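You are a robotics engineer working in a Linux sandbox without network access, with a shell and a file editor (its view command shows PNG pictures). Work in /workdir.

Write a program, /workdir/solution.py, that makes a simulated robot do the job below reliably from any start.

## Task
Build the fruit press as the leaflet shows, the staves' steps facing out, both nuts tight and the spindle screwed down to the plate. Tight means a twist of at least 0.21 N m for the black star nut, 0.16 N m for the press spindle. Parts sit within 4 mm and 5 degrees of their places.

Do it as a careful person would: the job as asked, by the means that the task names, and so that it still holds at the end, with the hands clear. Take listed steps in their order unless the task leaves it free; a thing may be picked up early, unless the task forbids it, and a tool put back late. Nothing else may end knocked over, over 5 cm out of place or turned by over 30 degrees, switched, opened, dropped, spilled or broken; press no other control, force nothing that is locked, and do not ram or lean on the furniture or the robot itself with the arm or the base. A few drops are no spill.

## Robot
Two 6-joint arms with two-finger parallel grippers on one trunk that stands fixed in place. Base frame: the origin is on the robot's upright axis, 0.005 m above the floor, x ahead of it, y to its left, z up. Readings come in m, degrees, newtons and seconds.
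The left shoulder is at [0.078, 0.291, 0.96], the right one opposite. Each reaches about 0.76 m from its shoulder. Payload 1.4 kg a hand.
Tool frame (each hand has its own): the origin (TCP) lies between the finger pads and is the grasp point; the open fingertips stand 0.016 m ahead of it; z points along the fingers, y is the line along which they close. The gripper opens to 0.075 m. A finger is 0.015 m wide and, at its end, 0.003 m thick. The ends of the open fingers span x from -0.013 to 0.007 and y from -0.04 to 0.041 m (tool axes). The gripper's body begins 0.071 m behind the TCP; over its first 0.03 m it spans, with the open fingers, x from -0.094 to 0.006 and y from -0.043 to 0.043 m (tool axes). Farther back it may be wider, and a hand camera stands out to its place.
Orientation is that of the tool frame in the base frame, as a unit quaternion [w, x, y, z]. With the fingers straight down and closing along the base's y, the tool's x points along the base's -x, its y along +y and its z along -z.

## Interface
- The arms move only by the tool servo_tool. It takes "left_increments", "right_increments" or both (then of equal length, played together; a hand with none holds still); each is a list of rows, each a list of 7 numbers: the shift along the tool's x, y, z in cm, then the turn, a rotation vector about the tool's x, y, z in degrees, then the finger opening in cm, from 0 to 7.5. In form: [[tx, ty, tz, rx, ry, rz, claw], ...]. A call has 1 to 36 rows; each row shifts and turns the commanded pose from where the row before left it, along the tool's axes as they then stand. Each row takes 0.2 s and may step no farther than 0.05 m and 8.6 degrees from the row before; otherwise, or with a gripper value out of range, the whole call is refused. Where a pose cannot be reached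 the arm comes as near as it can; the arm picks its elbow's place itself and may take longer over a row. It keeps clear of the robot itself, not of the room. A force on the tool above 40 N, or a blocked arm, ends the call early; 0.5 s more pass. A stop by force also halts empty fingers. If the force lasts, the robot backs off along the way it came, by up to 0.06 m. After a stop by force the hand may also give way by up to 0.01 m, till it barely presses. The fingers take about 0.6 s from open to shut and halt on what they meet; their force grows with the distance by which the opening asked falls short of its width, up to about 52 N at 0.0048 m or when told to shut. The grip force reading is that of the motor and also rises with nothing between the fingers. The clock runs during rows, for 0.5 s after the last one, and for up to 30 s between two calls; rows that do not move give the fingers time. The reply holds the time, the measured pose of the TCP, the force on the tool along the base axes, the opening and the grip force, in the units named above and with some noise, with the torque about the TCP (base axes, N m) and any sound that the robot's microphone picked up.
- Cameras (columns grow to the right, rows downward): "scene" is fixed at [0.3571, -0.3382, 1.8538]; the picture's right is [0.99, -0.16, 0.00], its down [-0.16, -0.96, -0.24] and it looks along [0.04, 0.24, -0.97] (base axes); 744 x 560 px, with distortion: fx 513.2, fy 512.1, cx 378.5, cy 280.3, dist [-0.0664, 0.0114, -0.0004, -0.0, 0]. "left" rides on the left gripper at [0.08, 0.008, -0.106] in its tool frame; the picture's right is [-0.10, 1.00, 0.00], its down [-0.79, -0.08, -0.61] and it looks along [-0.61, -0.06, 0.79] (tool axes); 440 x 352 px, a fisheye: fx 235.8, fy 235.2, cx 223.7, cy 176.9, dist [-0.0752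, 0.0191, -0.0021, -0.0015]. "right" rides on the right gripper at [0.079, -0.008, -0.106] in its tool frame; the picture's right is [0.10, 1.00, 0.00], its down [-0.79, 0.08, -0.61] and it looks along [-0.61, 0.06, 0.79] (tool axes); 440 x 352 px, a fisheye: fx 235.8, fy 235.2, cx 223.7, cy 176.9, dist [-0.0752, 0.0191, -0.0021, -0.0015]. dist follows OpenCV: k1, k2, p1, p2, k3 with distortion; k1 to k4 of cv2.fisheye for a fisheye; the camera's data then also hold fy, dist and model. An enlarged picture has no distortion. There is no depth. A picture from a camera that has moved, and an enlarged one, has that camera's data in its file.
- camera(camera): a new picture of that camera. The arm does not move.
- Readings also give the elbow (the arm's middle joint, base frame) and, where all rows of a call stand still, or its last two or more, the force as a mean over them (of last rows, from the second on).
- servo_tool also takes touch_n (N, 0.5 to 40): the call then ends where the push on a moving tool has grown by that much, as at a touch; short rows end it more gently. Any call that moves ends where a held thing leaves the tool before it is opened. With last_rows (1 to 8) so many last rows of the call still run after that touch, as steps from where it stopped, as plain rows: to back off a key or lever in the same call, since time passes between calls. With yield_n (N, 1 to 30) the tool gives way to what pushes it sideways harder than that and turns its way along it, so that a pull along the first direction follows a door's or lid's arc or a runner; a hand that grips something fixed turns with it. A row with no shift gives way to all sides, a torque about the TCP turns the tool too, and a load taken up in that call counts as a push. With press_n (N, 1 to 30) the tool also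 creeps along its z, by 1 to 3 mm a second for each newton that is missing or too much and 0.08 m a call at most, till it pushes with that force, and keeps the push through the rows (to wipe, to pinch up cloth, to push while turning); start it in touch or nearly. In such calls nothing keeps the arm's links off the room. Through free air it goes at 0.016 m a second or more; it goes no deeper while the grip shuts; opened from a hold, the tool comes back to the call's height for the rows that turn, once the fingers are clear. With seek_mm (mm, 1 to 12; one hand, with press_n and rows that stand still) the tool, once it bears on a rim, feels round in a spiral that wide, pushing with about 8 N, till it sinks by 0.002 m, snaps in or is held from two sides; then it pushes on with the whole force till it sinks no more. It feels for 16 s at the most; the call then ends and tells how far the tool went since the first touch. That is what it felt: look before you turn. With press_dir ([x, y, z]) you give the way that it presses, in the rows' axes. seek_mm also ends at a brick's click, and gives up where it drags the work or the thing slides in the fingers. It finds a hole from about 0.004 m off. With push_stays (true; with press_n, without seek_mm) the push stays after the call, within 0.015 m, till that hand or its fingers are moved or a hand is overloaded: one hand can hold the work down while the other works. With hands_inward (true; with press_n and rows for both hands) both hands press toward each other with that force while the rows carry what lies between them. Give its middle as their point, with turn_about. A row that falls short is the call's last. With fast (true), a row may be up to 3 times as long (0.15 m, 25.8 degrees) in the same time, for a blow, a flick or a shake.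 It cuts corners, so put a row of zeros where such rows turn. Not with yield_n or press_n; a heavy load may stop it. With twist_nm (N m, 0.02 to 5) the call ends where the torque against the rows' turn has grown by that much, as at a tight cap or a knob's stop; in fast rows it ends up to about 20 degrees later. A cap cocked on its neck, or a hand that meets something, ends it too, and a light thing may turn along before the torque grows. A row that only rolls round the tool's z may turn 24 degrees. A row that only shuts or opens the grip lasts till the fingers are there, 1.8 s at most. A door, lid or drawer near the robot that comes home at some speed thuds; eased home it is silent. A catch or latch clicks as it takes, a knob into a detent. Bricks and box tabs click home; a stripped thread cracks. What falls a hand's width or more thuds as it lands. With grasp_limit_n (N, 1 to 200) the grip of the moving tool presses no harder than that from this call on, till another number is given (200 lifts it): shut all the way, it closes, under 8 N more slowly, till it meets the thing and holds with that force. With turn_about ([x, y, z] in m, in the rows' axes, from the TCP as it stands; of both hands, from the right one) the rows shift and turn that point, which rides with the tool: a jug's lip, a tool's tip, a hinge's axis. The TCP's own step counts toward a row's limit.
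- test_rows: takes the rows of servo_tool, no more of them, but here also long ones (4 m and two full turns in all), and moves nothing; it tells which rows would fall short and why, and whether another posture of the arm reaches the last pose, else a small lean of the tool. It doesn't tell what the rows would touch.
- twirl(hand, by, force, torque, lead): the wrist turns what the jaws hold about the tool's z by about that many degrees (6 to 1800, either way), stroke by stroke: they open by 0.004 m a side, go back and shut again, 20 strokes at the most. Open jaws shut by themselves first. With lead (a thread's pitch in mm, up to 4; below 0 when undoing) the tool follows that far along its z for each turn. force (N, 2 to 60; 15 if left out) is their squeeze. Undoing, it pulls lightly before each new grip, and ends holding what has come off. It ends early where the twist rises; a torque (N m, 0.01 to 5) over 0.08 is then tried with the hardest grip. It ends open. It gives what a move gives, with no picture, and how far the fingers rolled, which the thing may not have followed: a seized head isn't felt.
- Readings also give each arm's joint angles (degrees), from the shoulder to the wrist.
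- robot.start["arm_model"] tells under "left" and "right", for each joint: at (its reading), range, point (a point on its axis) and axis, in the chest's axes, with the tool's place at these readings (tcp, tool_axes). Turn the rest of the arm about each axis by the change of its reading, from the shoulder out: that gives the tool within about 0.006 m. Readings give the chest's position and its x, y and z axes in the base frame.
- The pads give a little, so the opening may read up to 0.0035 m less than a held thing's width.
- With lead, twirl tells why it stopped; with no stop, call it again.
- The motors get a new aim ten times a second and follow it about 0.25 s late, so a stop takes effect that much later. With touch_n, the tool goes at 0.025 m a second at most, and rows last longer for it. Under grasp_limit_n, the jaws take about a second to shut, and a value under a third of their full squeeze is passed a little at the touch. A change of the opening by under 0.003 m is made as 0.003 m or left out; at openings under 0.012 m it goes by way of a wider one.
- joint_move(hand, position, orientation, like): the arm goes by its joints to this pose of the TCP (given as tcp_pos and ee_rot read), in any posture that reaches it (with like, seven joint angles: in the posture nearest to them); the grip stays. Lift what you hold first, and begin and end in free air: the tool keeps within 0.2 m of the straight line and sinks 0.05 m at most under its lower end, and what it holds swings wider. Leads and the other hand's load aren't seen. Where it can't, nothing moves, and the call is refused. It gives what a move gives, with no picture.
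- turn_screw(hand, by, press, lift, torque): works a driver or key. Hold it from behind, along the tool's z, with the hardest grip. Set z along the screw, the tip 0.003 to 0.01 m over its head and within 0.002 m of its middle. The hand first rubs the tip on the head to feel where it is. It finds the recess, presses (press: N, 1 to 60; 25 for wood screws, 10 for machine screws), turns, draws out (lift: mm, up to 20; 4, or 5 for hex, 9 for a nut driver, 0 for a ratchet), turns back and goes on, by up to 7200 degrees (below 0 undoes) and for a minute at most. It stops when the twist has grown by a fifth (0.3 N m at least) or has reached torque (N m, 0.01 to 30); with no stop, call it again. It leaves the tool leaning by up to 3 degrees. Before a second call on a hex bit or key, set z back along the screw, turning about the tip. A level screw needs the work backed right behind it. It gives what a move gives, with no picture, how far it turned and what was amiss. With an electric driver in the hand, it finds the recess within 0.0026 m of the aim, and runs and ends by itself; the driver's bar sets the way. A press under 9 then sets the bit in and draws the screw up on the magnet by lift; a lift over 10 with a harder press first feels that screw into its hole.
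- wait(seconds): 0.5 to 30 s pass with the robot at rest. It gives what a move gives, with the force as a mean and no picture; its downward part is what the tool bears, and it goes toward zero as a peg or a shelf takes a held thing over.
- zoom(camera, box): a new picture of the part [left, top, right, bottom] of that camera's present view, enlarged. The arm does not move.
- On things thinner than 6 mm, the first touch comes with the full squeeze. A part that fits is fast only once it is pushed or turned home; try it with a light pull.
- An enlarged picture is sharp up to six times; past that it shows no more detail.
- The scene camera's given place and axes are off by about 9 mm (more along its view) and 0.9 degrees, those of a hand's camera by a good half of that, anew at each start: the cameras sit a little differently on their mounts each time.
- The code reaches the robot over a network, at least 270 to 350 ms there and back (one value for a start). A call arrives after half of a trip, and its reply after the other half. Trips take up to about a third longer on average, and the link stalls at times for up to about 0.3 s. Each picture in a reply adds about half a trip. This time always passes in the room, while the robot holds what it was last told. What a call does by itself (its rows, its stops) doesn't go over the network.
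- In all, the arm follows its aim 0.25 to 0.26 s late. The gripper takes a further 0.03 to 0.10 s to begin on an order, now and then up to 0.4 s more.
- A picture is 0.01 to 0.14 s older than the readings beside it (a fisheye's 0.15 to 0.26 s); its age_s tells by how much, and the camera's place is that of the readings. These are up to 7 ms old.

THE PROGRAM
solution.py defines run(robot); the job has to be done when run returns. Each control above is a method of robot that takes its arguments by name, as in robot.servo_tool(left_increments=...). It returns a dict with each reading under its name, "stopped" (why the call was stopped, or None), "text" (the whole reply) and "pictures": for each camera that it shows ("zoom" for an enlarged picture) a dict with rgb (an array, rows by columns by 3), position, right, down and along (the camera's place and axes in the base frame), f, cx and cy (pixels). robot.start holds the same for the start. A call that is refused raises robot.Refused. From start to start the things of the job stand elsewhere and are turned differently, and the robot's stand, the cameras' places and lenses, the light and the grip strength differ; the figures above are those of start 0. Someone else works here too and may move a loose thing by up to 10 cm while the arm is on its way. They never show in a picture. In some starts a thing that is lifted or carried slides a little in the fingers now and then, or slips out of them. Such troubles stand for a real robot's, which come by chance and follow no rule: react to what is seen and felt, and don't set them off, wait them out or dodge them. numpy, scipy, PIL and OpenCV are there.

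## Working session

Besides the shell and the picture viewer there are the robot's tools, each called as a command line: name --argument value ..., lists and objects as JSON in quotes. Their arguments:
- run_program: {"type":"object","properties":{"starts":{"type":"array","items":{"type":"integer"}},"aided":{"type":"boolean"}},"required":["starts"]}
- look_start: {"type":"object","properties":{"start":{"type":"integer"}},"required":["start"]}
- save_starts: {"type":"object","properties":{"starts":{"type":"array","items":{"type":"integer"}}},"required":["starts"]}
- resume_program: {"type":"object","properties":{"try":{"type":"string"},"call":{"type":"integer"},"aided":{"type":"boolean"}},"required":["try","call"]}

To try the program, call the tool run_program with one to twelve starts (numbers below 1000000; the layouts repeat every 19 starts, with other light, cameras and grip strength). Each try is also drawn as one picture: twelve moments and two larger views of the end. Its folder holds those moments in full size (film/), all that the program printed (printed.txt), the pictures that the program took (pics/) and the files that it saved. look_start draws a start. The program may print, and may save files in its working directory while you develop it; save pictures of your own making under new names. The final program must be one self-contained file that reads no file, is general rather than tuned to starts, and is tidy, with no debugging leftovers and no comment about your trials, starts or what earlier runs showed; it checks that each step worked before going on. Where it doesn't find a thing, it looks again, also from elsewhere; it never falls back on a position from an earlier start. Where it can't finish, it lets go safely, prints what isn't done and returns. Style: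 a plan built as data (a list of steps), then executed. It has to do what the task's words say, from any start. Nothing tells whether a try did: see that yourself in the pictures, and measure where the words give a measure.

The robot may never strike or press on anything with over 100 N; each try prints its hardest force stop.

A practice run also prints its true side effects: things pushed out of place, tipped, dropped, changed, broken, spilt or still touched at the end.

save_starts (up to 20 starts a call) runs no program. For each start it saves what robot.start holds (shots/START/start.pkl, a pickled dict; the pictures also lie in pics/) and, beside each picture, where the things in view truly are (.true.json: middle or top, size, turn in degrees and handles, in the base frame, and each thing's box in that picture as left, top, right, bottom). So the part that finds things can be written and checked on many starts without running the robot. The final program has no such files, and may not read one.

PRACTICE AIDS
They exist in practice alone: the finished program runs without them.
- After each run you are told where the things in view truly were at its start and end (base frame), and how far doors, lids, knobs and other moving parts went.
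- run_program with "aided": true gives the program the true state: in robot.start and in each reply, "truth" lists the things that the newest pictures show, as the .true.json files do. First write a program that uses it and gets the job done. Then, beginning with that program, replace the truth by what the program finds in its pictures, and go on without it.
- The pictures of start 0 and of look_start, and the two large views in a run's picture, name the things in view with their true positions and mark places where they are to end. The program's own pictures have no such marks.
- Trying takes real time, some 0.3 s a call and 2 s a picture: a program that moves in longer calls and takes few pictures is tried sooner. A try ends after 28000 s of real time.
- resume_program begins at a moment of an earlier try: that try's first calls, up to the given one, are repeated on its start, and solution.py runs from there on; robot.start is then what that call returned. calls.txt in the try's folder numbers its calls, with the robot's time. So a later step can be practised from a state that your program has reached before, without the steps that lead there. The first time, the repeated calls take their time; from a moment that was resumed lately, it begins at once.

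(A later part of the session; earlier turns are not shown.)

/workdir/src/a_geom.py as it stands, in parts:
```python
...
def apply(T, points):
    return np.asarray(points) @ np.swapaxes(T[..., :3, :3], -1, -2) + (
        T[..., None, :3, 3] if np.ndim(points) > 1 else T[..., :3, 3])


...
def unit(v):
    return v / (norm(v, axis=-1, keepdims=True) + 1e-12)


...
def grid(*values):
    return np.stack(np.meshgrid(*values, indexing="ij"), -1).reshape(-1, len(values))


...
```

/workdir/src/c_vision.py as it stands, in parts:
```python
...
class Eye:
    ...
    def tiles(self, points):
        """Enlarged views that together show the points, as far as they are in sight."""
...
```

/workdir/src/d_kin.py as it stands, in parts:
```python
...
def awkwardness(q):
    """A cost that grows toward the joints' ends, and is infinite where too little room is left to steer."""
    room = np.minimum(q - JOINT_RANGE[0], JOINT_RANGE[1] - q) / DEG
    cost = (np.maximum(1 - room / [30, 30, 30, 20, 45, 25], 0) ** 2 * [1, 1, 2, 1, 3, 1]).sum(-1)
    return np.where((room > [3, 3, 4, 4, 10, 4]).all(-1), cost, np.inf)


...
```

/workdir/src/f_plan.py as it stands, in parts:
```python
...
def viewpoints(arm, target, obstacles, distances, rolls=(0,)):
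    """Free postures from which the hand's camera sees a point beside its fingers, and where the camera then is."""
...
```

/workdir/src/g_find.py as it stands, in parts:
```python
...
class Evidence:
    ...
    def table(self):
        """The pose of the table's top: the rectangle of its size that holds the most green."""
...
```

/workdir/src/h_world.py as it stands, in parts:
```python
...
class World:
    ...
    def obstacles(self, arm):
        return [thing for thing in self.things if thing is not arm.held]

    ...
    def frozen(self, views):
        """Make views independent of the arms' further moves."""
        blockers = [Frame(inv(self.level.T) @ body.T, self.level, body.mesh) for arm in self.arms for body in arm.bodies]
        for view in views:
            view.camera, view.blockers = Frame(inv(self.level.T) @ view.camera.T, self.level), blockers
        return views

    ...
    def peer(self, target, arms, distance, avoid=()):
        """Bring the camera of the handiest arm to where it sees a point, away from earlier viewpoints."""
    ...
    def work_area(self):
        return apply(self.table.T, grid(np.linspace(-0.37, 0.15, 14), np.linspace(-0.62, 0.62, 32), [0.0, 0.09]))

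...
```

```bash
cd /workdir && cat src/g_find.py src/h_world.py; cat dev/harness.py dev/off.py dev/det.py dev/lib.py
```

```text
# ---------------------------------------------------------------- finding things by their colours

CELL, CORNER, CELLS, BORDER = 0.004, np.array([0.0, -0.9]), (300, 450), 80


class Evidence:
    """What the colours in some views say of each place over the table, leaving out what known things explain."""

    def __init__(self, views, height):
        self.views, self.height, self.levels, self.looks = views, height, {}, []
        for view in views:
            looks = [likeness(view.colour, material) for material in range(len(LOOKS))]
            grey = np.clip(view.colour[..., 0] * 70 + 180, 0, 255).astype(np.uint8)
            ground = cv2.medianBlur(grey, 2 * int(0.012 * view.f / norm(view.camera.T[:3, 3] - view.on_level(view.size / 2, height))) + 3)
            looks[STEEL] = np.minimum(cv2.blur(cv2.absdiff(grey, ground), (3, 3)) / np.float32(10), 1) * (1 - np.maximum(looks[WOOD], looks[RED]))
            looks[BLACK] = looks[GREY] = np.maximum(looks[BLACK], looks[GREY])
            self.looks.append(looks)
        self.open = [np.ones(view.size[::-1], np.float32) for view in views]
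        for view in views:
            self.explain(view.blockers, [view])

    def explain(self, bodies, views):
        self.levels = {}
        for view, looks, unexplained in zip(self.views, self.looks, self.open):
            for body in (body for body in bodies if view in views and view.shows(body)):
                local = apply(inv(view.camera.T) @ body.T, body.mesh.points)
                corners = np.clip(view.pixels(local), -2e4, 2e4).astype(np.int32)[body.mesh.faces]
                ahead = local[body.mesh.faces, 2].min(1) > 0.005
                brush = np.ones((2 * int(0.002 * view.f / max(local[:, 2].mean(), 0.15)) + 3,) * 2, np.uint8)
                for material in np.unique(body.mesh.material):
                    mask = np.zeros(unexplained.shape, np.uint8)
                    for triangle in corners[ahead & (body.mesh.material == material)]:
                        cv2.fillConvexPoly(mask, triangle, 1)
                    fits = 1 if material in (STEEL, WHITE) else cv2.dilate(looks[material], brush)
                    unexplained *= 1 - cv2.dilate(mask, brush) * fits

    def level(self, material, z):
        """For each cell, from -1 to 1, how much the place at height `z` over the table looks like a material."""
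        key = material, round(z / 0.006)
        if key not in self.levels:
            total = np.zeros((*CELLS, 2), np.float32)
            cells = np.array([[0, CELL, CORNER[0]], [CELL, 0, CORNER[1]], [0, 0, self.height + key[1] * 0.006], [0, 0, 1]])
            for view, looks, unexplained in zip(self.views, self.looks, self.open):
                lens = np.array([[view.f, 0, view.middle[0], 0], [0, view.f, view.middle[1], 0], [0, 0, 1, 0]])
                total += cv2.warpPerspective(cv2.merge([(2 * looks[material] - 1) * unexplained, unexplained]),
                                             lens @ inv(view.camera.T) @ cells, CELLS[::-1], flags=cv2.WARP_INVERSE_MAP | cv2.INTER_LINEAR)
            self.levels[key] = np.pad(total[..., 0] / (total[..., 1] + 0.7), BORDER)
        return self.levels[key]

    def votes(self, kind, T):
        """The places that should, and those just beside them that should not, look like a thing in a pose."""
        points, normals, materials = kind.samples
        own = apply(T, points)
        beside = own + 0.011 * unit((normals @ T[:3, :3].T + 0.1 * (own - own.mean(0))) * (1, 1, 0))
        outside = kind.distance(apply(inv(T), beside)) > 0.006
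        for places, wanted, weight in ((own, materials, 1.0), (beside[outside], materials[outside], -0.4)):
            for place, material in zip(places, wanted):
                yield *np.round(place[:2] / CELL).astype(int) + BORDER, self.level(material, place[2]), weight / len(places)

    def score(self, kind, T):
        return float(sum(level[i, j] * weight for i, j, level, weight in self.votes(kind, shifted(T, -np.r_[CORNER, self.height]))))

    def candidates(self, kind, rests, count, table, yaws=None):
        """The likeliest poses of a kind of thing on the table, each with its score."""
        step = min(0.012 / kind.mesh.radius, 20 * DEG)
        options = [yawed(yaw) @ rest for rest in rests for yaw in (
            np.arange(0, 2 * np.pi / (kind.turns if rest[2, 2] > 0.99 else 1), step) if yaws is None else yaws)]
        best, choice = np.full(CELLS, -np.inf, np.float32), np.zeros(CELLS, int)
        for number, T in enumerate(options):
            score = np.zeros(CELLS, np.float32)
            for i, j, level, weight in self.votes(kind, T):
                cv2.scaleAdd(level[i:i + CELLS[0], j:j + CELLS[1]], weight, score, score)
            choice[score > best] = number
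            best = np.maximum(best, score)
        peaks = np.argwhere((best == ndimage.maximum_filter(best, 7)) & (best != 0))
        places = np.c_[CORNER + CELL * peaks, np.full(len(peaks), self.height)]
        order = np.argsort(-best[tuple(peaks.T)])
        order = order[(np.abs(apply(inv(table), places[order])[:, :2]) < (0.38, 0.66)).all(1)]
        return [(best[tuple(peaks[k])], shifted(options[choice[tuple(peaks[k])]], places[k])) for k in order[:count]]

    def table(self):
        """The pose of the table's top: the rectangle of its size that holds the most green."""
        green = cv2.resize(np.maximum(self.level(TABLE, 0), -0.05), None, fx=0.5, fy=0.5, interpolation=cv2.INTER_AREA)
        size = tuple(int(side / (2 * CELL)) for side in np.ptp(BENCH.mesh.points, axis=0)[1::-1])
        options = []
        for yaw in range(-70, 71):
            M = cv2.getRotationMatrix2D((green.shape[1] / 2, green.shape[0] / 2), -yaw, 1)
            sums = cv2.blur(cv2.warpAffine(green, M, green.shape[::-1]), size, borderType=cv2.BORDER_CONSTANT)
            _, score, _, place = cv2.minMaxLoc(sums)
            cell = (cv2.invertAffineTransform(M) @ (*place, 1))[::-1] * 2 - BORDER
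            options.append((score, yaw, (*(CORNER + CELL * cell), self.height)))
        _, yaw, place = max(options)
        return yawed(yaw * DEG, place)


# ---------------------------------------------------------------- what is known of the room

STOCK = [(RACK, 1), (BAR, 1), (PLATE, 1), (HOLDER, 1), (BLACK_HOOP, 1), (STAVE, 8), (CUP, 1), (STEEL_HOOP, 1),
         (SPINDLE, 1), (NUT, 2)]


class World:
    """The arms, cameras and things, with one joint belief about where they all are."""

    def __init__(self, robot):
        self.robot, self.belief = robot, Belief()
        self.arms = [Arm(robot, hand, self.belief) for hand in HANDS]
        self.eye = Eye(robot, "scene", Frame(camera_pose(robot.start["pictures"]["scene"])))
        self.belief.loosen(self.eye.frame, (7, 7, 14), 0.7)
        self.level = Frame(pose(0.74 * Z))
        self.things = [Thing(TRUNK, pose(), None)]
        self.table = self.base = self.leaflet = None
        self.parking = {arm: self.parking_posture(arm) for arm in self.arms}

    def parking_posture(self, arm):
        """A folded posture, turned outward till the arm hides little from the scene camera."""
        postures = np.array([(yaw * np.sign(arm.root.T[1, 3]), -22, 100, 70, 0, 0) for yaw in (60, 80, 100, 115, 130)]) * DEG
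        spots, lens = grid(np.linspace(0.25, 0.8, 8), np.linspace(-0.65, 0.55, 14), [0.75]), self.eye.frame.T[:3, 3]
        lines = (spots + np.linspace(0, 1, 25)[:, None, None] * (lens - spots)).reshape(-1, 3)
        hidden = [(cdist(lines, balls) < BALL_RADIUS).any(1).sum() for balls in arm.balls(arm.chain(postures), WIDE_OPEN)]
        return postures[np.argmin(hidden + 3 * np.arange(len(postures)))]

    def loose(self, kind):
        return [thing for thing in self.things if thing.kind is kind and thing.parent is self.level]

    def other(self, arm):
        return self.arms[arm is self.arms[0]]

    def obstacles(self, arm):
        return [thing for thing in self.things if thing is not arm.held]

    def move(self, arm, q):
        """Bring an arm to a posture, parking the other one first if it is in the way."""
        other = self.other(arm)
        way = route(arm, q, [*self.obstacles(arm), other])
        if way is None and norm(other.q - self.parking[other]) > 0.1 and q is not self.parking[arm]:
            self.move(other, self.parking[other])
            way = route(arm, q, [*self.obstacles(arm), other])
        if way is None:
            raise Trouble(f"the {arm.hand} arm finds no free way")
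        arm.travel(way)

    def park(self):
        for arm in sorted(self.arms, key=lambda arm: -arm.tool.T[2, 3]):
            if norm(arm.q - self.parking[arm]) > 0.1:
                self.move(arm, self.parking[arm])

    def pictures(self, eyes, points, margin=0.012):
        views = [view for view in (eye.at(points, margin) for eye in eyes) if view]
        for view in views:
            view.blockers = [body for arm in self.arms for body in arm.bodies]
        return views

    def frozen(self, views):
        """Make views independent of the arms' further moves."""
        blockers = [Frame(inv(self.level.T) @ body.T, self.level, body.mesh) for arm in self.arms for body in arm.bodies]
        for view in views:
            view.camera, view.blockers = Frame(inv(self.level.T) @ view.camera.T, self.level), blockers
        return views

    def look(self, eyes, bodies, reach=0.006, tries=1, points=None):
        """Take pictures of some things and update the belief; gives how well the worst of them agrees."""
        points = np.vstack([body.skin() for body in bodies]) if points is None else points
        return best_fit(self.belief, self.pictures(eyes, points, 0.006 + reach), bodies, self.things, reach, tries)

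    def peer(self, target, arms, distance, avoid=()):
        """Bring the camera of the handiest arm to where it sees a point, away from earlier viewpoints."""
        options = []
        for arm in arms:
            for q, place in zip(*viewpoints(arm, target, self.obstacles(arm), distance * np.array([1, 1.3, 1.7]))):
                again = sum(np.exp(-norm(unit(place - target) - unit(old - target)) ** 2 / 0.3) for old in avoid)
                options.append((awkwardness(q) + 4 * norm(place - target) + 0.2 * norm(q - arm.q) + 3 * again, arm, q, place))
        options.sort(key=lambda option: option[0])
        for _, arm, q, place in options:
            line = target + np.linspace(0.14, 0.4, 20)[:, None] * unit(place - target)
            if room(line, self.things) > 0.02:
                with contextlib.suppress(Trouble):
                    self.move(arm, q)
                    return arm
        return None

    def work_area(self):
        return apply(self.table.T, grid(np.linspace(-0.37, 0.15, 14), np.linspace(-0.62, 0.62, 32), [0.0, 0.09]))

    def find_base(self):
        for arm in self.arms:
            arm.travel([raised(arm, arm.q, 0.1), self.parking[arm]])
        evidence = Evidence([self.eye.zoom((0, 0), self.eye.size)], self.level.T[2, 3])
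        table, before, best = evidence.table(), self.belief.save(), (0, None)
        self.base = Thing(BASE, self.level.T, self.level)
        guesses = [guess for start in range(0, 360, 90)
                   for guess in evidence.candidates(BASE, [UPRIGHT], 2, table, (start + np.arange(0, 90, 7.5)) * DEG)]
        for _, T in sorted(guesses, key=lambda guess: -guess[0]):
            self.level.local = T
            self.belief.reset(self.level, (15, 15, 12), (0, 0, 5))
            before = self.belief.save()
            quality = self.look([self.eye], [self.base], 0.025, 2)
            best = max(best, (quality, self.belief.save()), key=lambda option: option[0])
            self.belief.restore(before)
            if quality > GOOD_FIT:
                break
        if best[0] < POOR_FIT:
            raise Trouble("the press's base is nowhere to be seen")
        self.belief.restore(best[1])
        self.table = Thing(BENCH, shifted(table, (self.level.T - table)[2, 3] * Z), self.level)
        self.things += [self.base, self.table]
        views = self.frozen(evidence.views)
        yaws = bearing(table[:3, 0]) + np.arange(-130, -49, 5) * DEG
        guesses = [shifted(T, (self.level.T - T)[2, 3] * Z) for _, T in evidence.candidates(LEAFLET, [UPRIGHT], 3, table, yaws)]
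        self.leaflet = max((self.try_pose(LEAFLET, T, views, 0.04) for T in guesses), key=lambda option: option[0].quality)[1]
        self.things.append(self.leaflet)

    def try_pose(self, kind, T, views, reach, tilt=0.0):
        """Fit a supposed thing to frozen views, leaving the belief alone."""
        thing, belief = Thing(kind, T, self.level), Belief()
        turn = min(reach / kind.mesh.radius / DEG, 25)
        belief.loosen(thing, (reach / MM, reach / MM, tilt), (tilt, tilt, turn), pose(thing.centre()))
        for view in views:
            belief.loosen(view.camera, 0, 0.05 / norm(view.camera.T[:3, 3] - T[:3, 3]))
        return fit(belief, views, [thing], self.things, reach, 160)[thing], thing

    def missing(self, kind):
        return dict(STOCK)[kind] - sum(thing.kind is kind for thing in self.things)

    def seats(self, kind):
        """The poses in which a kind of part can stand in its rack or holder."""
        return [thing.T @ seat for thing in self.things for seat in SEATS.get((kind, thing.kind), ())]

    def take_stock(self, views):
        """Add the missing things that frozen views show."""
        evidence = Evidence(views, self.level.T[2, 3])
        evidence.explain([thing for thing in self.things if thing is not self.table], views)
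        for kind, _ in STOCK:
            while self.missing(kind):
                guesses = evidence.candidates(kind, kind.rests, self.missing(kind) + 2, self.table.T)
                guesses += [(evidence.score(kind, T), T) for T in self.seats(kind)]
                options = []
                for score, T in guesses:
                    centre = apply(T, kind.mesh.centre)
                    near = [view for view in views if view.inside(view.project(centre), 10)]
                    for look_alike in kind.look_alikes if score > 0.1 else ():
                        result, thing = self.try_pose(kind, T @ look_alike, near, 0.007, 0 if T[2, 2] > 0.99 else 5)
                        colour = evidence.score(kind, thing.T)
                        LOG("   cand", kind.name, T[:3, 3], round(T[2, 2], 1), float(score), colour, *result)  # DEV
                        if result.quality > POOR_FIT and result.count > 25 and result.quality + colour > 0.85:
                            options.append((result.quality + colour, thing))
                found = []
                for _, thing in sorted(options, key=lambda option: -option[0]):
                    if self.missing(kind) and room(thing.skin(), found) > 0 and room(thing.centre()[None], self.loose(kind)) > 0.004:
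                        found.append(thing)
                        self.things.append(thing)
                        self.belief.reset(thing, (1.5, 1.5, 0.3), (0, 0, 3), pose(thing.centre()))
                if not found:
                    break
                evidence.explain(found, views)

    def calibrate(self, arm):
        """Learn where a hand's camera sits and how far the joints' readings are off; gives views of the table."""
        for opening, reach in ((WIDE_OPEN, 0.014), (0.025, 0.004), (WIDE_OPEN, 0.003)):
            arm.grip(opening)
            tips = np.vstack([apply(finger.T, finger.mesh.points[:16]) for finger in arm.fingers])
            best_fit(self.belief, [arm.eye.at(tips, 0.015)], arm.fingers, [arm.tool], reach, 3 if reach > 0.01 else 1)
        target, seen, views = apply(self.base.T, (0, -0.01, 0.07)), [], []
        for attempt in range(10):
            q, place = viewpoints(arm, target, self.things, (0.33, 0.42, 0.52), (-50, 0, 50) if seen else (0,))
            high = arm.balls(arm.chain(q), WIDE_OPEN)[..., 2].min(1) > self.base.T[2, 3] + (0.24 if len(seen) > 2 else 0.28)
            q, place = q[high], place[high]
            fresh = cdist(q * [1.5, 1, 1, 1.5, 1.5, 0.6], np.array(seen) * [1.5, 1, 1, 1.5, 1.5, 0.6]).min(1) if seen else -np.abs(q[:, 4:]).sum(1)
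            self.move(arm, q[np.argmax(fresh - awkwardness(q) - 2 * norm(place - target, axis=1))])
            seen.append(arm.q)
            reach = np.clip(2 * self.belief.doubt(self.base, arm.eye.frame), 0.006, 0.05)
            quality = self.look([arm.eye], [self.base], reach, 8)
            LOG("  cal", arm.hand, arm.q / DEG, reach / MM, quality, arm.offsets() / DEG)  # DEV
            if attempt > 2 and quality > POOR_FIT:
                views.append(self.frozen(arm.eye.tiles(self.work_area())))
            if len(views) == 3:
                return sum(views, [])
        raise Trouble(f"the {arm.hand} hand's camera does not recognise the base")

    def survey(self):
        self.find_base()
        views = []
        for arm in self.arms:
            views += self.calibrate(arm)
            side = np.sign((inv(self.table.T) @ arm.root.T)[1, 3] - (inv(self.table.T) @ self.other(arm).root.T)[1, 3])
            target = apply(self.table.T, (-0.22, (inv(self.table.T) @ self.base.T)[1, 3] + 0.3 * side, 0.03))
            if self.peer(target, [arm], 0.42):
                views += self.frozen(arm.eye.tiles(self.work_area()))
            self.park()
        self.look([self.eye], [self.base])
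        views += self.frozen(self.eye.tiles(self.work_area()))
        return views
"""development runner: builds module `press` from src, logs, saves checkpoints"""
import sys,os,types,glob,pickle,time,traceback,shutil
for k in ('OMP_NUM_THREADS','OPENBLAS_NUM_THREADS'): os.environ[k]='1'
import numpy as np, cv2
cv2.setNumThreads(1)
np.set_printoptions(precision=2,suppress=True,linewidth=220)
S={'calls':0,'time':0,'out':None,'fits':0,'truth':None,'robot':None,'pics':True,'t0':time.time()}
def LOG(*a):
    print(f"[{S['calls']} {S['time']:.0f}]",*[round(float(x),3) if isinstance(x,float) else x for x in a],file=S['out'],flush=True)
def overlay(view,found=None,size=420,bodies=None):
    sc=size/max(view.size)
    im=cv2.resize(view.rgb[:,:,::-1],None,fx=sc,fy=sc,interpolation=cv2.INTER_CUBIC)
    if bodies is not None:
        R=P.Rendering(view,[b for b in dict.fromkeys([*bodies,*view.blockers]) if view.shows(b)]); found=[(P.Edges(R,b,4,500),0,0) for b in bodies if b in R.placed]
    for e,*_ in found:
        if e.view is not view or not len(e.points): continue
        l,g,b=e.match(1.5); uv=(view.pixels(l)+.5)*sc-.5
        for p,w in zip(np.clip(uv,-9,9999),b): cv2.circle(im,(int(p[0]*16),int(p[1]*16)),10,(255,255,0) if w>.5 else (255,0,255),-1,cv2.LINE_AA,4)
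    return im
def sheet(ims,cols,name):
    H=max(i.shape[0] for i in ims);W=max(i.shape[1] for i in ims);n=-(-len(ims)//cols)
    o=np.zeros((H*n,W*min(cols,len(ims)),3),np.uint8)
    for k,i in enumerate(ims): o[k//cols*H:k//cols*H+i.shape[0],k%cols*W:k%cols*W+i.shape[1]]=i
    cv2.imwrite(name,o)
def DEBUG_FIT(views,found):
    S['last']=views,found
    if S['pics'] and S['out'] and views and not hasattr(views[0],'old') and sys._getframe(2).f_code.co_name!='try_pose':
        S['fits']+=1; sheet([overlay(v,found) for v in views],4,f"o/{S['calls']:04d}_{S['fits']%1000:03d}.jpg")
def build(src='/workdir/src'):
    global P
    P=types.ModuleType('press'); sys.modules['press']=P
    P.__dict__.update(LOG=LOG,DEBUG_FIT=DEBUG_FIT,CHECKPOINT=checkpoint,COMPARE=compare)
    for f in sorted(glob.glob(src+'/[a-z]_*.py')): exec(compile(open(f).read(),f,'exec'),P.__dict__)
    P.View.__getstate__=lambda v:{**v.__dict__,'colour':None}
    def back(v,d): v.__dict__.update(d); v.colour=P.log_colours(v.rgb,v.gain)
    P.View.__setstate__=back
    init=P.View.__init__
    def init2(v,picture,camera,gain): init(v,picture,camera,gain); v.gain=gain
    P.View.__init__=init2
    return P
def shared():
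    d={'robot':S['robot'],'grip':P.GRIPPER_MESH}
    for k,v in P.__dict__.items():
        if isinstance(v,P.Kind): d[k]=v; d[k+'.mesh']=v.mesh
    for i,m in enumerate(P.FINGER_MESHES+P.LINK_MESHES[:4]): d[f'm{i}']=m
    return d
def dump(obj,name):
    ids={id(v):k for k,v in shared().items() if v is not None}
    class W(pickle.Pickler):
        def persistent_id(s,o): return ids.get(id(o))
    with open(name,'wb') as f: W(f).dump(obj)
def load(name):
    d=shared()
    class R(pickle.Unpickler):
        def persistent_load(s,k): return d[k]
    return R(open(name,'rb')).load()
def checkpoint(world,tag,extra=None):
    if S['out']: dump((world,extra,S['calls']),f"ck/{S['calls']:04d}_{S['time']:.1f}_{tag}.pkl"); LOG('CHECKPOINT',tag,'real',round(time.time()-S['t0']),'cpu',round(time.process_time()))
NAMES={'base':'press base','cup':'cup','stave':'stave','black hoop':'black hoop','steel hoop':'steel hoop','plate':'plate','crossbar':'crossbar','nut':'nut','spindle':'spindle'}
def compare(world,things,truth=None,log=LOG):
    """belief against the truth, both taken relative to the base"""
    truth=truth or S['truth']
    if not truth: return
    b=[t for t in truth if 'press base' in t['name']]
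    if b: S['base']=b[0]
    b=S['base']; W=world.base.T; yaw=P.bearing(W[:3,0])
    M=P.yawed(yaw,[*b['centre'][:2],b['foot_top_z'][0]])@P.pose([0,.0298,0])@P.inv(W); out=[]
    for th in things:
        c=[t for t in truth if NAMES.get(th.kind.name,'?') in t['name']]
        if not c: continue
        p=P.apply(M,th.centre()); t=min(c,key=lambda t:P.norm(p-t['centre']))
        e=(p-t['centre'])*1e3,P.wrap(P.bearing(th.T[:3,0])/P.DEG-t['yaw'],360/th.kind.turns)
        log('  truth',th.kind.name,e[0].round(1),'yaw',round(e[1],1),'tilt',round(np.degrees(np.arccos(min(th.T[2,2],1))),1),t['tilt'],'true z',round(1e3*(t['foot_top_z'][0]-b['foot_top_z'][0]))); out.append((th,t,*e))
    return out
class Spy:
    def __init__(s,robot): s._r=robot; s.start=robot.start; s.Refused=robot.Refused; S['truth']=robot.start.get('truth'); S['time']=robot.start.get('time_s',0)
    def __getattr__(s,name):
        def call(**k):
            try: r=getattr(s._r,name)(**k)
            except s.Refused as e: LOG('REFUSED',name,e); raise
            S['calls']+=1; S['time']=r.get('time_s',S['time']); S['truth']=r.pop('truth',S['truth']); S['reply']=r
            if 'left_width' in r:
                extra=[l for l in r['text'].split('\n') if not l.startswith(('left','right','chest','time_s'))]
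                if extra or r['stopped']: LOG('  !!',name,r['stopped'],extra)
            return r
        return call
def begin(robot,src='/workdir/src'):
    for d in ('o','ck'): os.makedirs(d,exist_ok=True)
    shutil.copytree(src,'src',dirs_exist_ok=True)
    S['out']=open('log.txt','w'); S['robot']=Spy(robot); return build(os.path.abspath('src')),S['robot']
def resume(name):
    world,extra,S['calls']=load(name); return world,extra
"""an ideal world for trying plans without the simulator"""
import sys;sys.path.append('/workdir/dev')
import harness as H, pickle, json, numpy as np, time
P=H.build(); globals().update({k:v for k,v in P.__dict__.items() if not k.startswith('__')})
def truth(s):
    T={}
    for c in ('scene','left','right'):
        for t in json.load(open(f'/workdir/shots/{s}/pics/000_{c}.true.json'))['things']: T[(t['name'],tuple(t['centre']))]=t
    return list(T.values())
class R0:
    Refused=KeyError
    def __init__(s,n): s.start=pickle.load(open(f'/workdir/shots/{n}/start.pkl','rb'))
def world(s):
    w=World(R0(s));b=[t for t in truth(s) if 'base' in t['name']][0]
    w.level.local=yawed(b['yaw']*DEG,[*b['centre'][:2],b['foot_top_z'][0]])@pose([0,.03,0]);w.base=Thing(BASE,w.level.T,w.level)
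    w.table=Thing(BENCH,pose([.66,0,w.level.T[2,3]]),w.level);w.things+=[w.base,w.table];return w
from off import *
import glob
loud='-v' in sys.argv
if not loud: P.LOG=lambda *a:None
for d in [a for a in sys.argv[1:] if a[0]!='-']:
    w,views,_=H.load(glob.glob(d+'/ck/*survey.pkl')[0]);s=int(d.split('start')[1]);t=time.time()
    w.things=[x for x in w.things if x.kind not in dict(STOCK)]
    w.take_stock(views)
    R=H.compare(w,w.things,truth(s),print if loud else lambda *a:None) if s<76 else []
    print(d,len(views),round(time.time()-t,1),'missing',[(k.name,w.missing(k)) for k,_ in STOCK if w.missing(k)],'off',[(th.kind.name,e.round(),round(y)) for th,t,e,y in R if norm(e)>3.5 or (abs(y)>5 and th.kind.turns<9)])
    if '-p' in sys.argv: H.sheet([H.overlay(v,size=400,bodies=w.things[1:]) for v in views[-16:]],4,'v/a.png')
import sys,os,pickle,json,time,glob;sys.path.append("/workdir")
LAST={}
def DEBUG_FIT(views,found): LAST['f']=found; LAST['v']=views
def LOG(*a):
    if LAST.get('loud'): print(*[np.round(x,2) if isinstance(x,(np.ndarray,float)) else x for x in a])
for _f in sorted(glob.glob('/workdir/src/[a-y]_*.py')): exec(compile(open(_f).read(),_f,'exec'))
def overlay(view,found=None,sc=2,bodies=None):
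    im=cv2.resize(view.rgb[:,:,::-1],None,fx=sc,fy=sc,interpolation=cv2.INTER_CUBIC)
    if bodies is not None:
        R=Rendering(view,bodies); found=[(Edges(R,b,4,900),0,0) for b in bodies]
    for e,*_ in found:
        if e.view is not view or not len(e.points): continue
        l,g,b=e.match(1.5); uv=(view.pixels(l)+.5)*sc-.5
        for p,w in zip(uv,b):
            cv2.circle(im,(int(p[0]*16),int(p[1]*16)),12,(255,255,0) if w>.5 else (255,0,255),-1,cv2.LINE_AA,4)
    return im
def sheet(ims,cols,name):
    H=max(i.shape[0] for i in ims);W=max(i.shape[1] for i in ims);n=-(-len(ims)//cols)
    o=np.zeros((H*n,W*cols,3),np.uint8)
    for k,i in enumerate(ims): o[k//cols*H:k//cols*H+i.shape[0],k%cols*W:k%cols*W+i.shape[1]]=i
    cv2.imwrite(name,o)
def campose(p): 
    R=np.array([p['right'],p['down'],p['along']]).T; u,_,v=np.linalg.svd(R); return pose(p['position'],u@v)
def tint_of(rgb): H,W=rgb.shape[:2];return white_balance(cv2.GaussianBlur(rgb,(0,0),1.5)[H//6:-H//6,W//6:-W//6].reshape(-1,3))

np.set_printoptions(precision=3,suppress=True,linewidth=200)
def truth(s):
    T={}
    for c in ('scene','left','right'):
        for t in json.load(open(f'/workdir/shots/{s}/pics/000_{c}.true.json'))['things']: T[(t['name'],tuple(t['centre']))]=t
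    return list(T.values())
class Fake:
    """a robot that only has the start pictures"""
    def __init__(s,n): s.start=pickle.load(open(f'/workdir/shots/{n}/start.pkl','rb'))
    def zoom(s,camera,box):
        p=dict(s.start['pictures'][camera]); K=np.array([[p['f'],0,p['cx']-.5],[0,p.get('fy',p['f']),p['cy']-.5],[0,0,1]]); K2=K.copy();K2[1,1]=p['f'];K2[:2,2]-=box[:2]
        m=cv2.initUndistortRectifyMap(K,np.array(p.get('dist',[0]*5),float),None,K2,(box[2]-box[0],box[3]-box[1]),cv2.CV_32FC1)
        p.update(rgb=cv2.remap(p['rgb'],*m,cv2.INTER_LINEAR),cx=p['cx']-box[0],cy=p['cy']-box[1]); return {'pictures':{'zoom':p}}
```

View /workdir/start0/pics/000_scene.png

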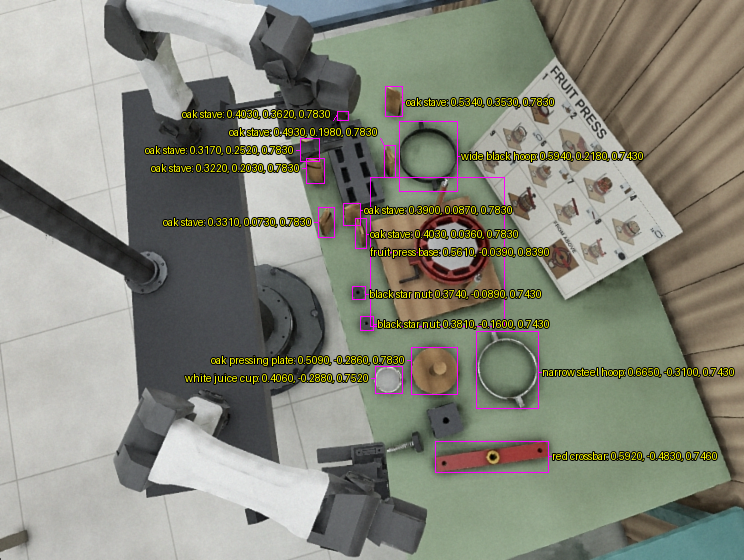

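```bash
cd /workdir && python dev/det.py runs/014_start0 -p && ls runs/014_start0 runs/014_start0/ck && grep -v "fit\|settle" runs/014_start0/log.txt | head -30
```

```text
runs/014_start0 22 18.6 missing [] off [('stave', array([ 18.,  37., -38.]), -165), ('stave', array([13.,  7., -1.]), 117)]
runs/014_start0:
calls.txt
ck
film
film.png
log.txt
o
pics
printed.txt
solution.py
src

runs/014_start0/ck:
0067_110.1_survey.pkl
[12 26]   cal left [-35.91  19.7   67.8   60.6   -2.29  -5.29] 50.0 0.762 [ 0.02  0.3   0.26 -1.94  0.22 -2.76]
[14 31]   cal left [-65.03 -12.99 112.19  46.08 -36.07 -95.  ] 15.809 0.781 [ 0.01  0.18  0.33 -2.4   0.5  -2.69]
[16 36]   cal left [  5.15   0.49 100.33  55.63  43.61  -1.53] 11.602 0.785 [ 0.    0.42  0.29 -2.96  0.03 -2.64]
[18 42]   cal left [-38.58 -30.92 126.89  37.3   -5.61  55.89] 7.751 0.781 [ 0.04  0.24  0.29 -2.76  0.31 -2.79]
[22 47]   cal left [-18.    13.39  85.31  53.3   23.28  99.22] 6.0 0.799 [ 0.15  0.48  0.27 -2.85  0.16 -2.76]
[26 53]   cal left [-74.6   10.7   87.98  66.38 -46.5   -5.19] 6.472 0.759 [ 0.06  0.54  0.31 -3.06  0.36 -2.83]
[40 76]   cal right [25.3  11.92 78.46 58.23 -2.99 -3.78] 50.0 0.762 [-0.06  0.4   0.34 -0.99 -0.8   2.39]
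[42 79]   cal right [63.99  1.09 88.88 68.39 39.2  54.1 ] 16.369 0.793 [-0.06  0.31  0.32 -1.07 -0.97  2.5 ]
[44 85]   cal right [-13.02  11.15  77.97  76.61 -40.72 -69.9 ] 9.502 0.813 [-0.27  0.19  0.33 -0.96 -0.56  2.35]
[46 89]   cal right [ 15.73 -39.11 130.57  40.69 -11.11 -70.5 ] 7.123 0.809 [-0.18 -0.06  0.37 -0.8  -0.73  2.4 ]
[50 93]   cal right [ 54.58 -30.78 126.37  43.48  29.41 -32.63] 6.0 0.782 [ 0.06 -0.    0.37 -0.85 -0.88  2.49]
[54 100]   cal right [ -8.98 -20.6  118.1   49.11 -36.61  14.22] 6.553 0.767 [-0.1   0.05  0.33 -0.93 -0.55  2.29]
[67 110] CHECKPOINT survey real 77 cpu 5
```

View /workdir/v/a.png

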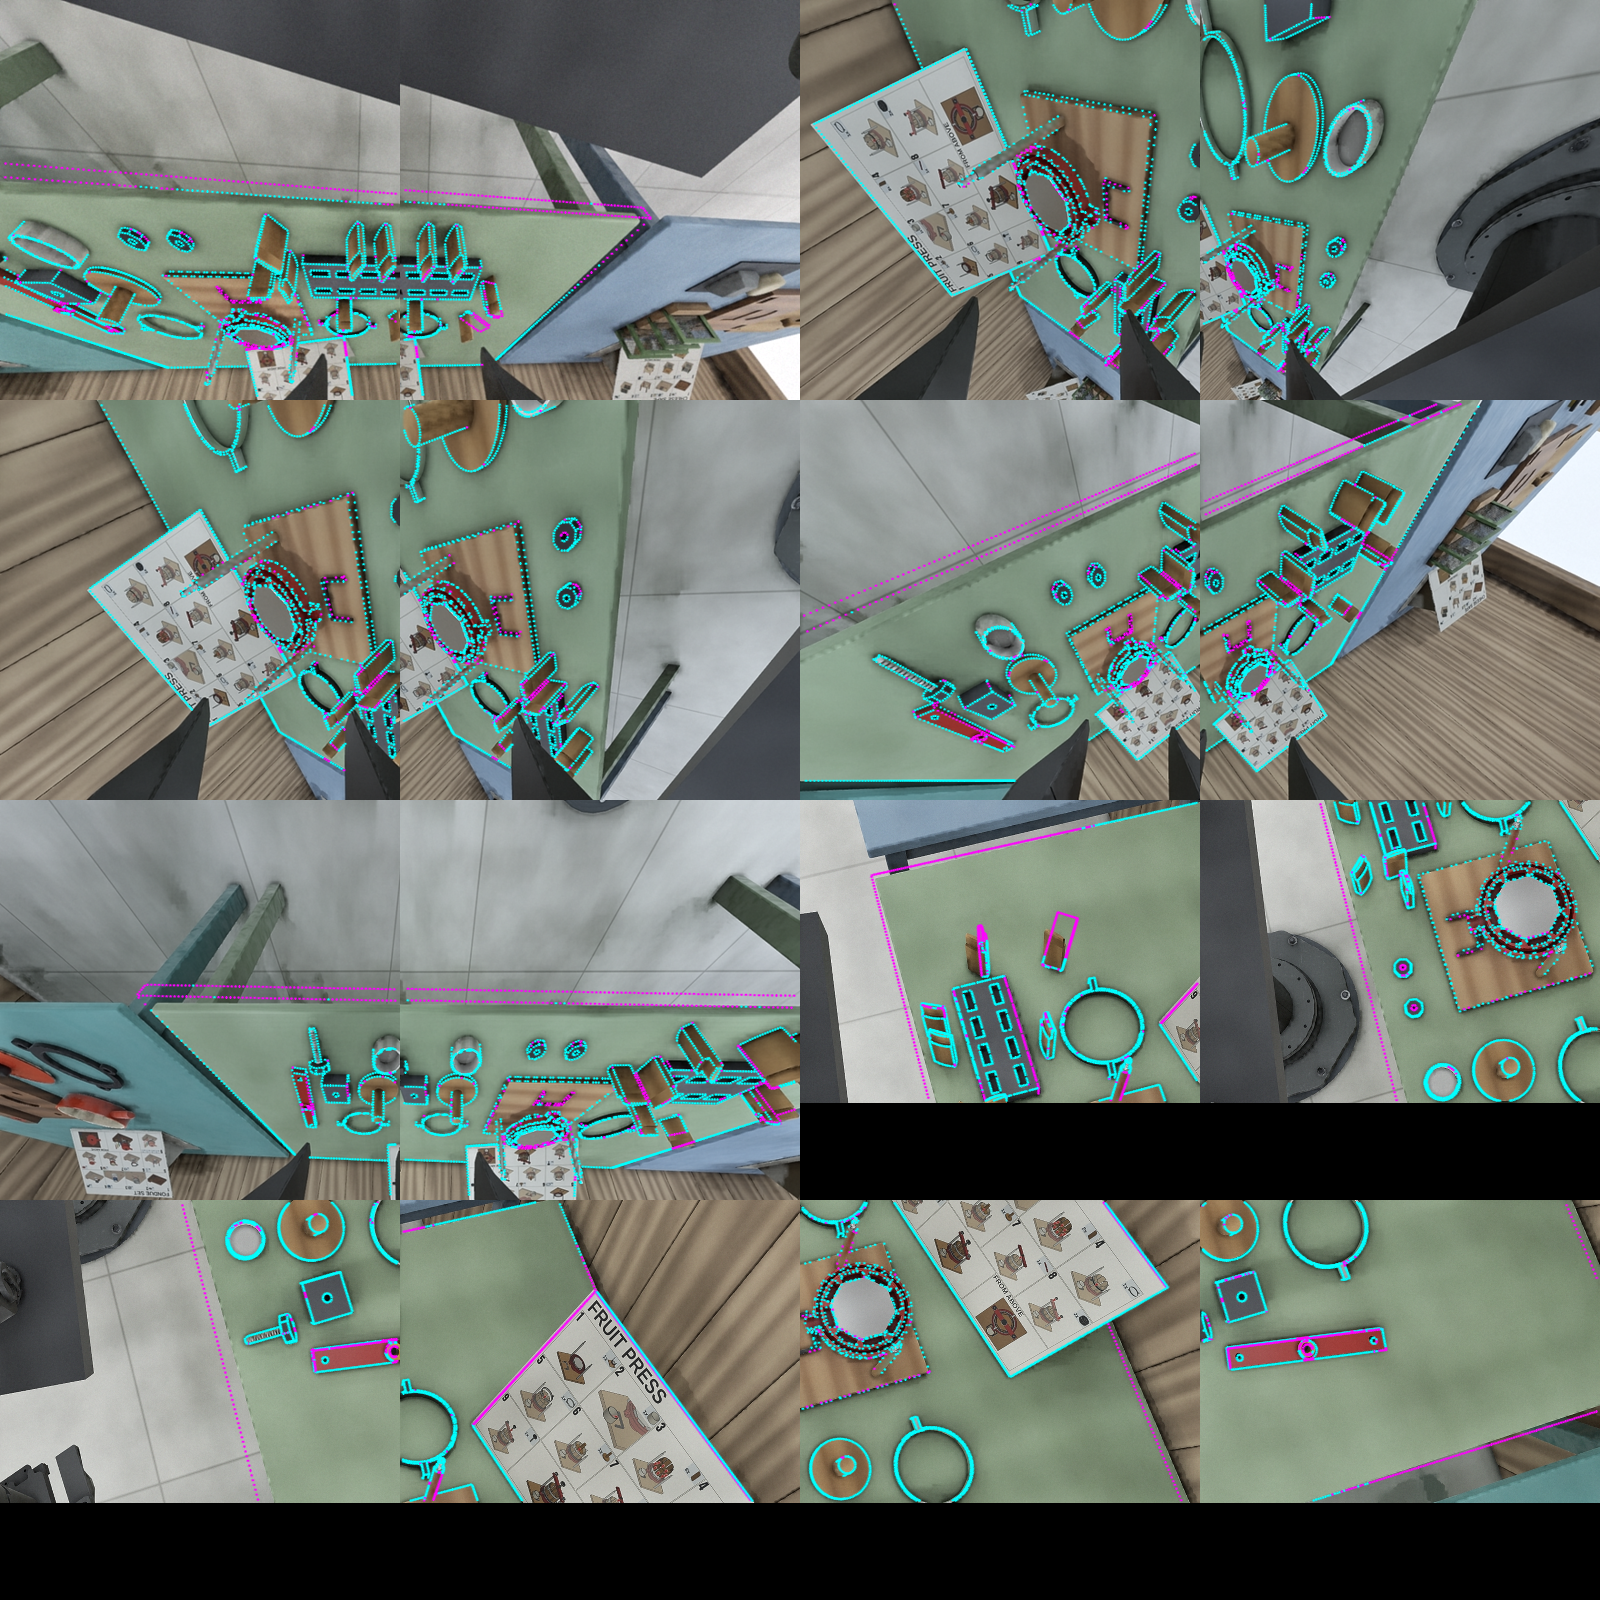

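```bash
cd /workdir && python - <<'E'
import re
p='src/h_world.py';s=open(p).read()
s=s.replace("""    def peer(self, target, arms, distance, avoid=()):
        \"\"\"Bring the camera of the handiest arm to where it sees a point, away from earlier viewpoints.\"\"\"
        options = []
        for arm in arms:
            for q, place in zip(*viewpoints(arm, target, self.obstacles(arm), distance * np.array([1, 1.3, 1.7]))):
                again = sum(np.exp(-norm(unit(place - target) - unit(old - target)) ** 2 / 0.3) for old in avoid)
                options.append((awkwardness(q) + 4 * norm(place - target) + 0.2 * norm(q - arm.q) + 3 * again, arm, q, place))
""","""    def peer(self, target, arms, distance, avoid=()):
        \"\"\"Bring the camera of the handiest arm to where it looks down on a point, away from earlier viewpoints.\"\"\"
        options = []
        for arm in arms:
            for q, place in zip(*viewpoints(arm, target, self.obstacles(arm), distance * np.array([1, 1.3, 1.7]), (-40, 0, 40))):
                way = unit(place - target)
                again = sum(np.exp(-norm(way - unit(old - target)) ** 2 / 0.3) for old in avoid)
                options.append((awkwardness(q) + 4 * norm(place - target) + 0.2 * norm(q - arm.q) + 3 * again - 3 * way[2], arm, q, place))
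""")
s=s.replace("""            target = apply(self.table.T, (-0.22, (inv(self.table.T) @ self.base.T)[1, 3] + 0.3 * side, 0.03))
            if self.peer(target, [arm], 0.42):
                views += self.frozen(arm.eye.tiles(self.work_area()))
""","""            for aside in (0.2, 0.38):
                target = apply(self.table.T, (-0.2, (inv(self.table.T) @ self.base.T)[1, 3] + aside * side, 0.03))
                if self.peer(target, [arm], 0.34):
                    views += self.frozen(arm.eye.tiles(self.work_area(target)))
""")
s=s.replace("""    def work_area(self):
        return apply(self.table.T, grid(np.linspace(-0.37, 0.15, 14), np.linspace(-0.62, 0.62, 32), [0.0, 0.09]))
""","""    def work_area(self, round_point=None, radius=0.24):
        points = apply(self.table.T, grid(np.linspace(-0.36, 0.15, 18), np.linspace(-0.64, 0.64, 44), [0.0, 0.09]))
        return points if round_point is None else points[norm((points - round_point)[:, :2], axis=1) < radius]
""")
s=s.replace("""views.append(self.frozen(arm.eye.tiles(self.work_area())))""","""views.append(self.frozen(arm.eye.tiles(self.work_area(target, 0.36))))""")
open(p,'w').write(s)
E
cat solution.py
```

```text
import sys;sys.path.append('/workdir/dev')
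import harness as H
def run(robot):
    P,r=H.begin(robot)
    w=P.World(r)
    views=w.survey()
    H.checkpoint(w,'survey',views)
```

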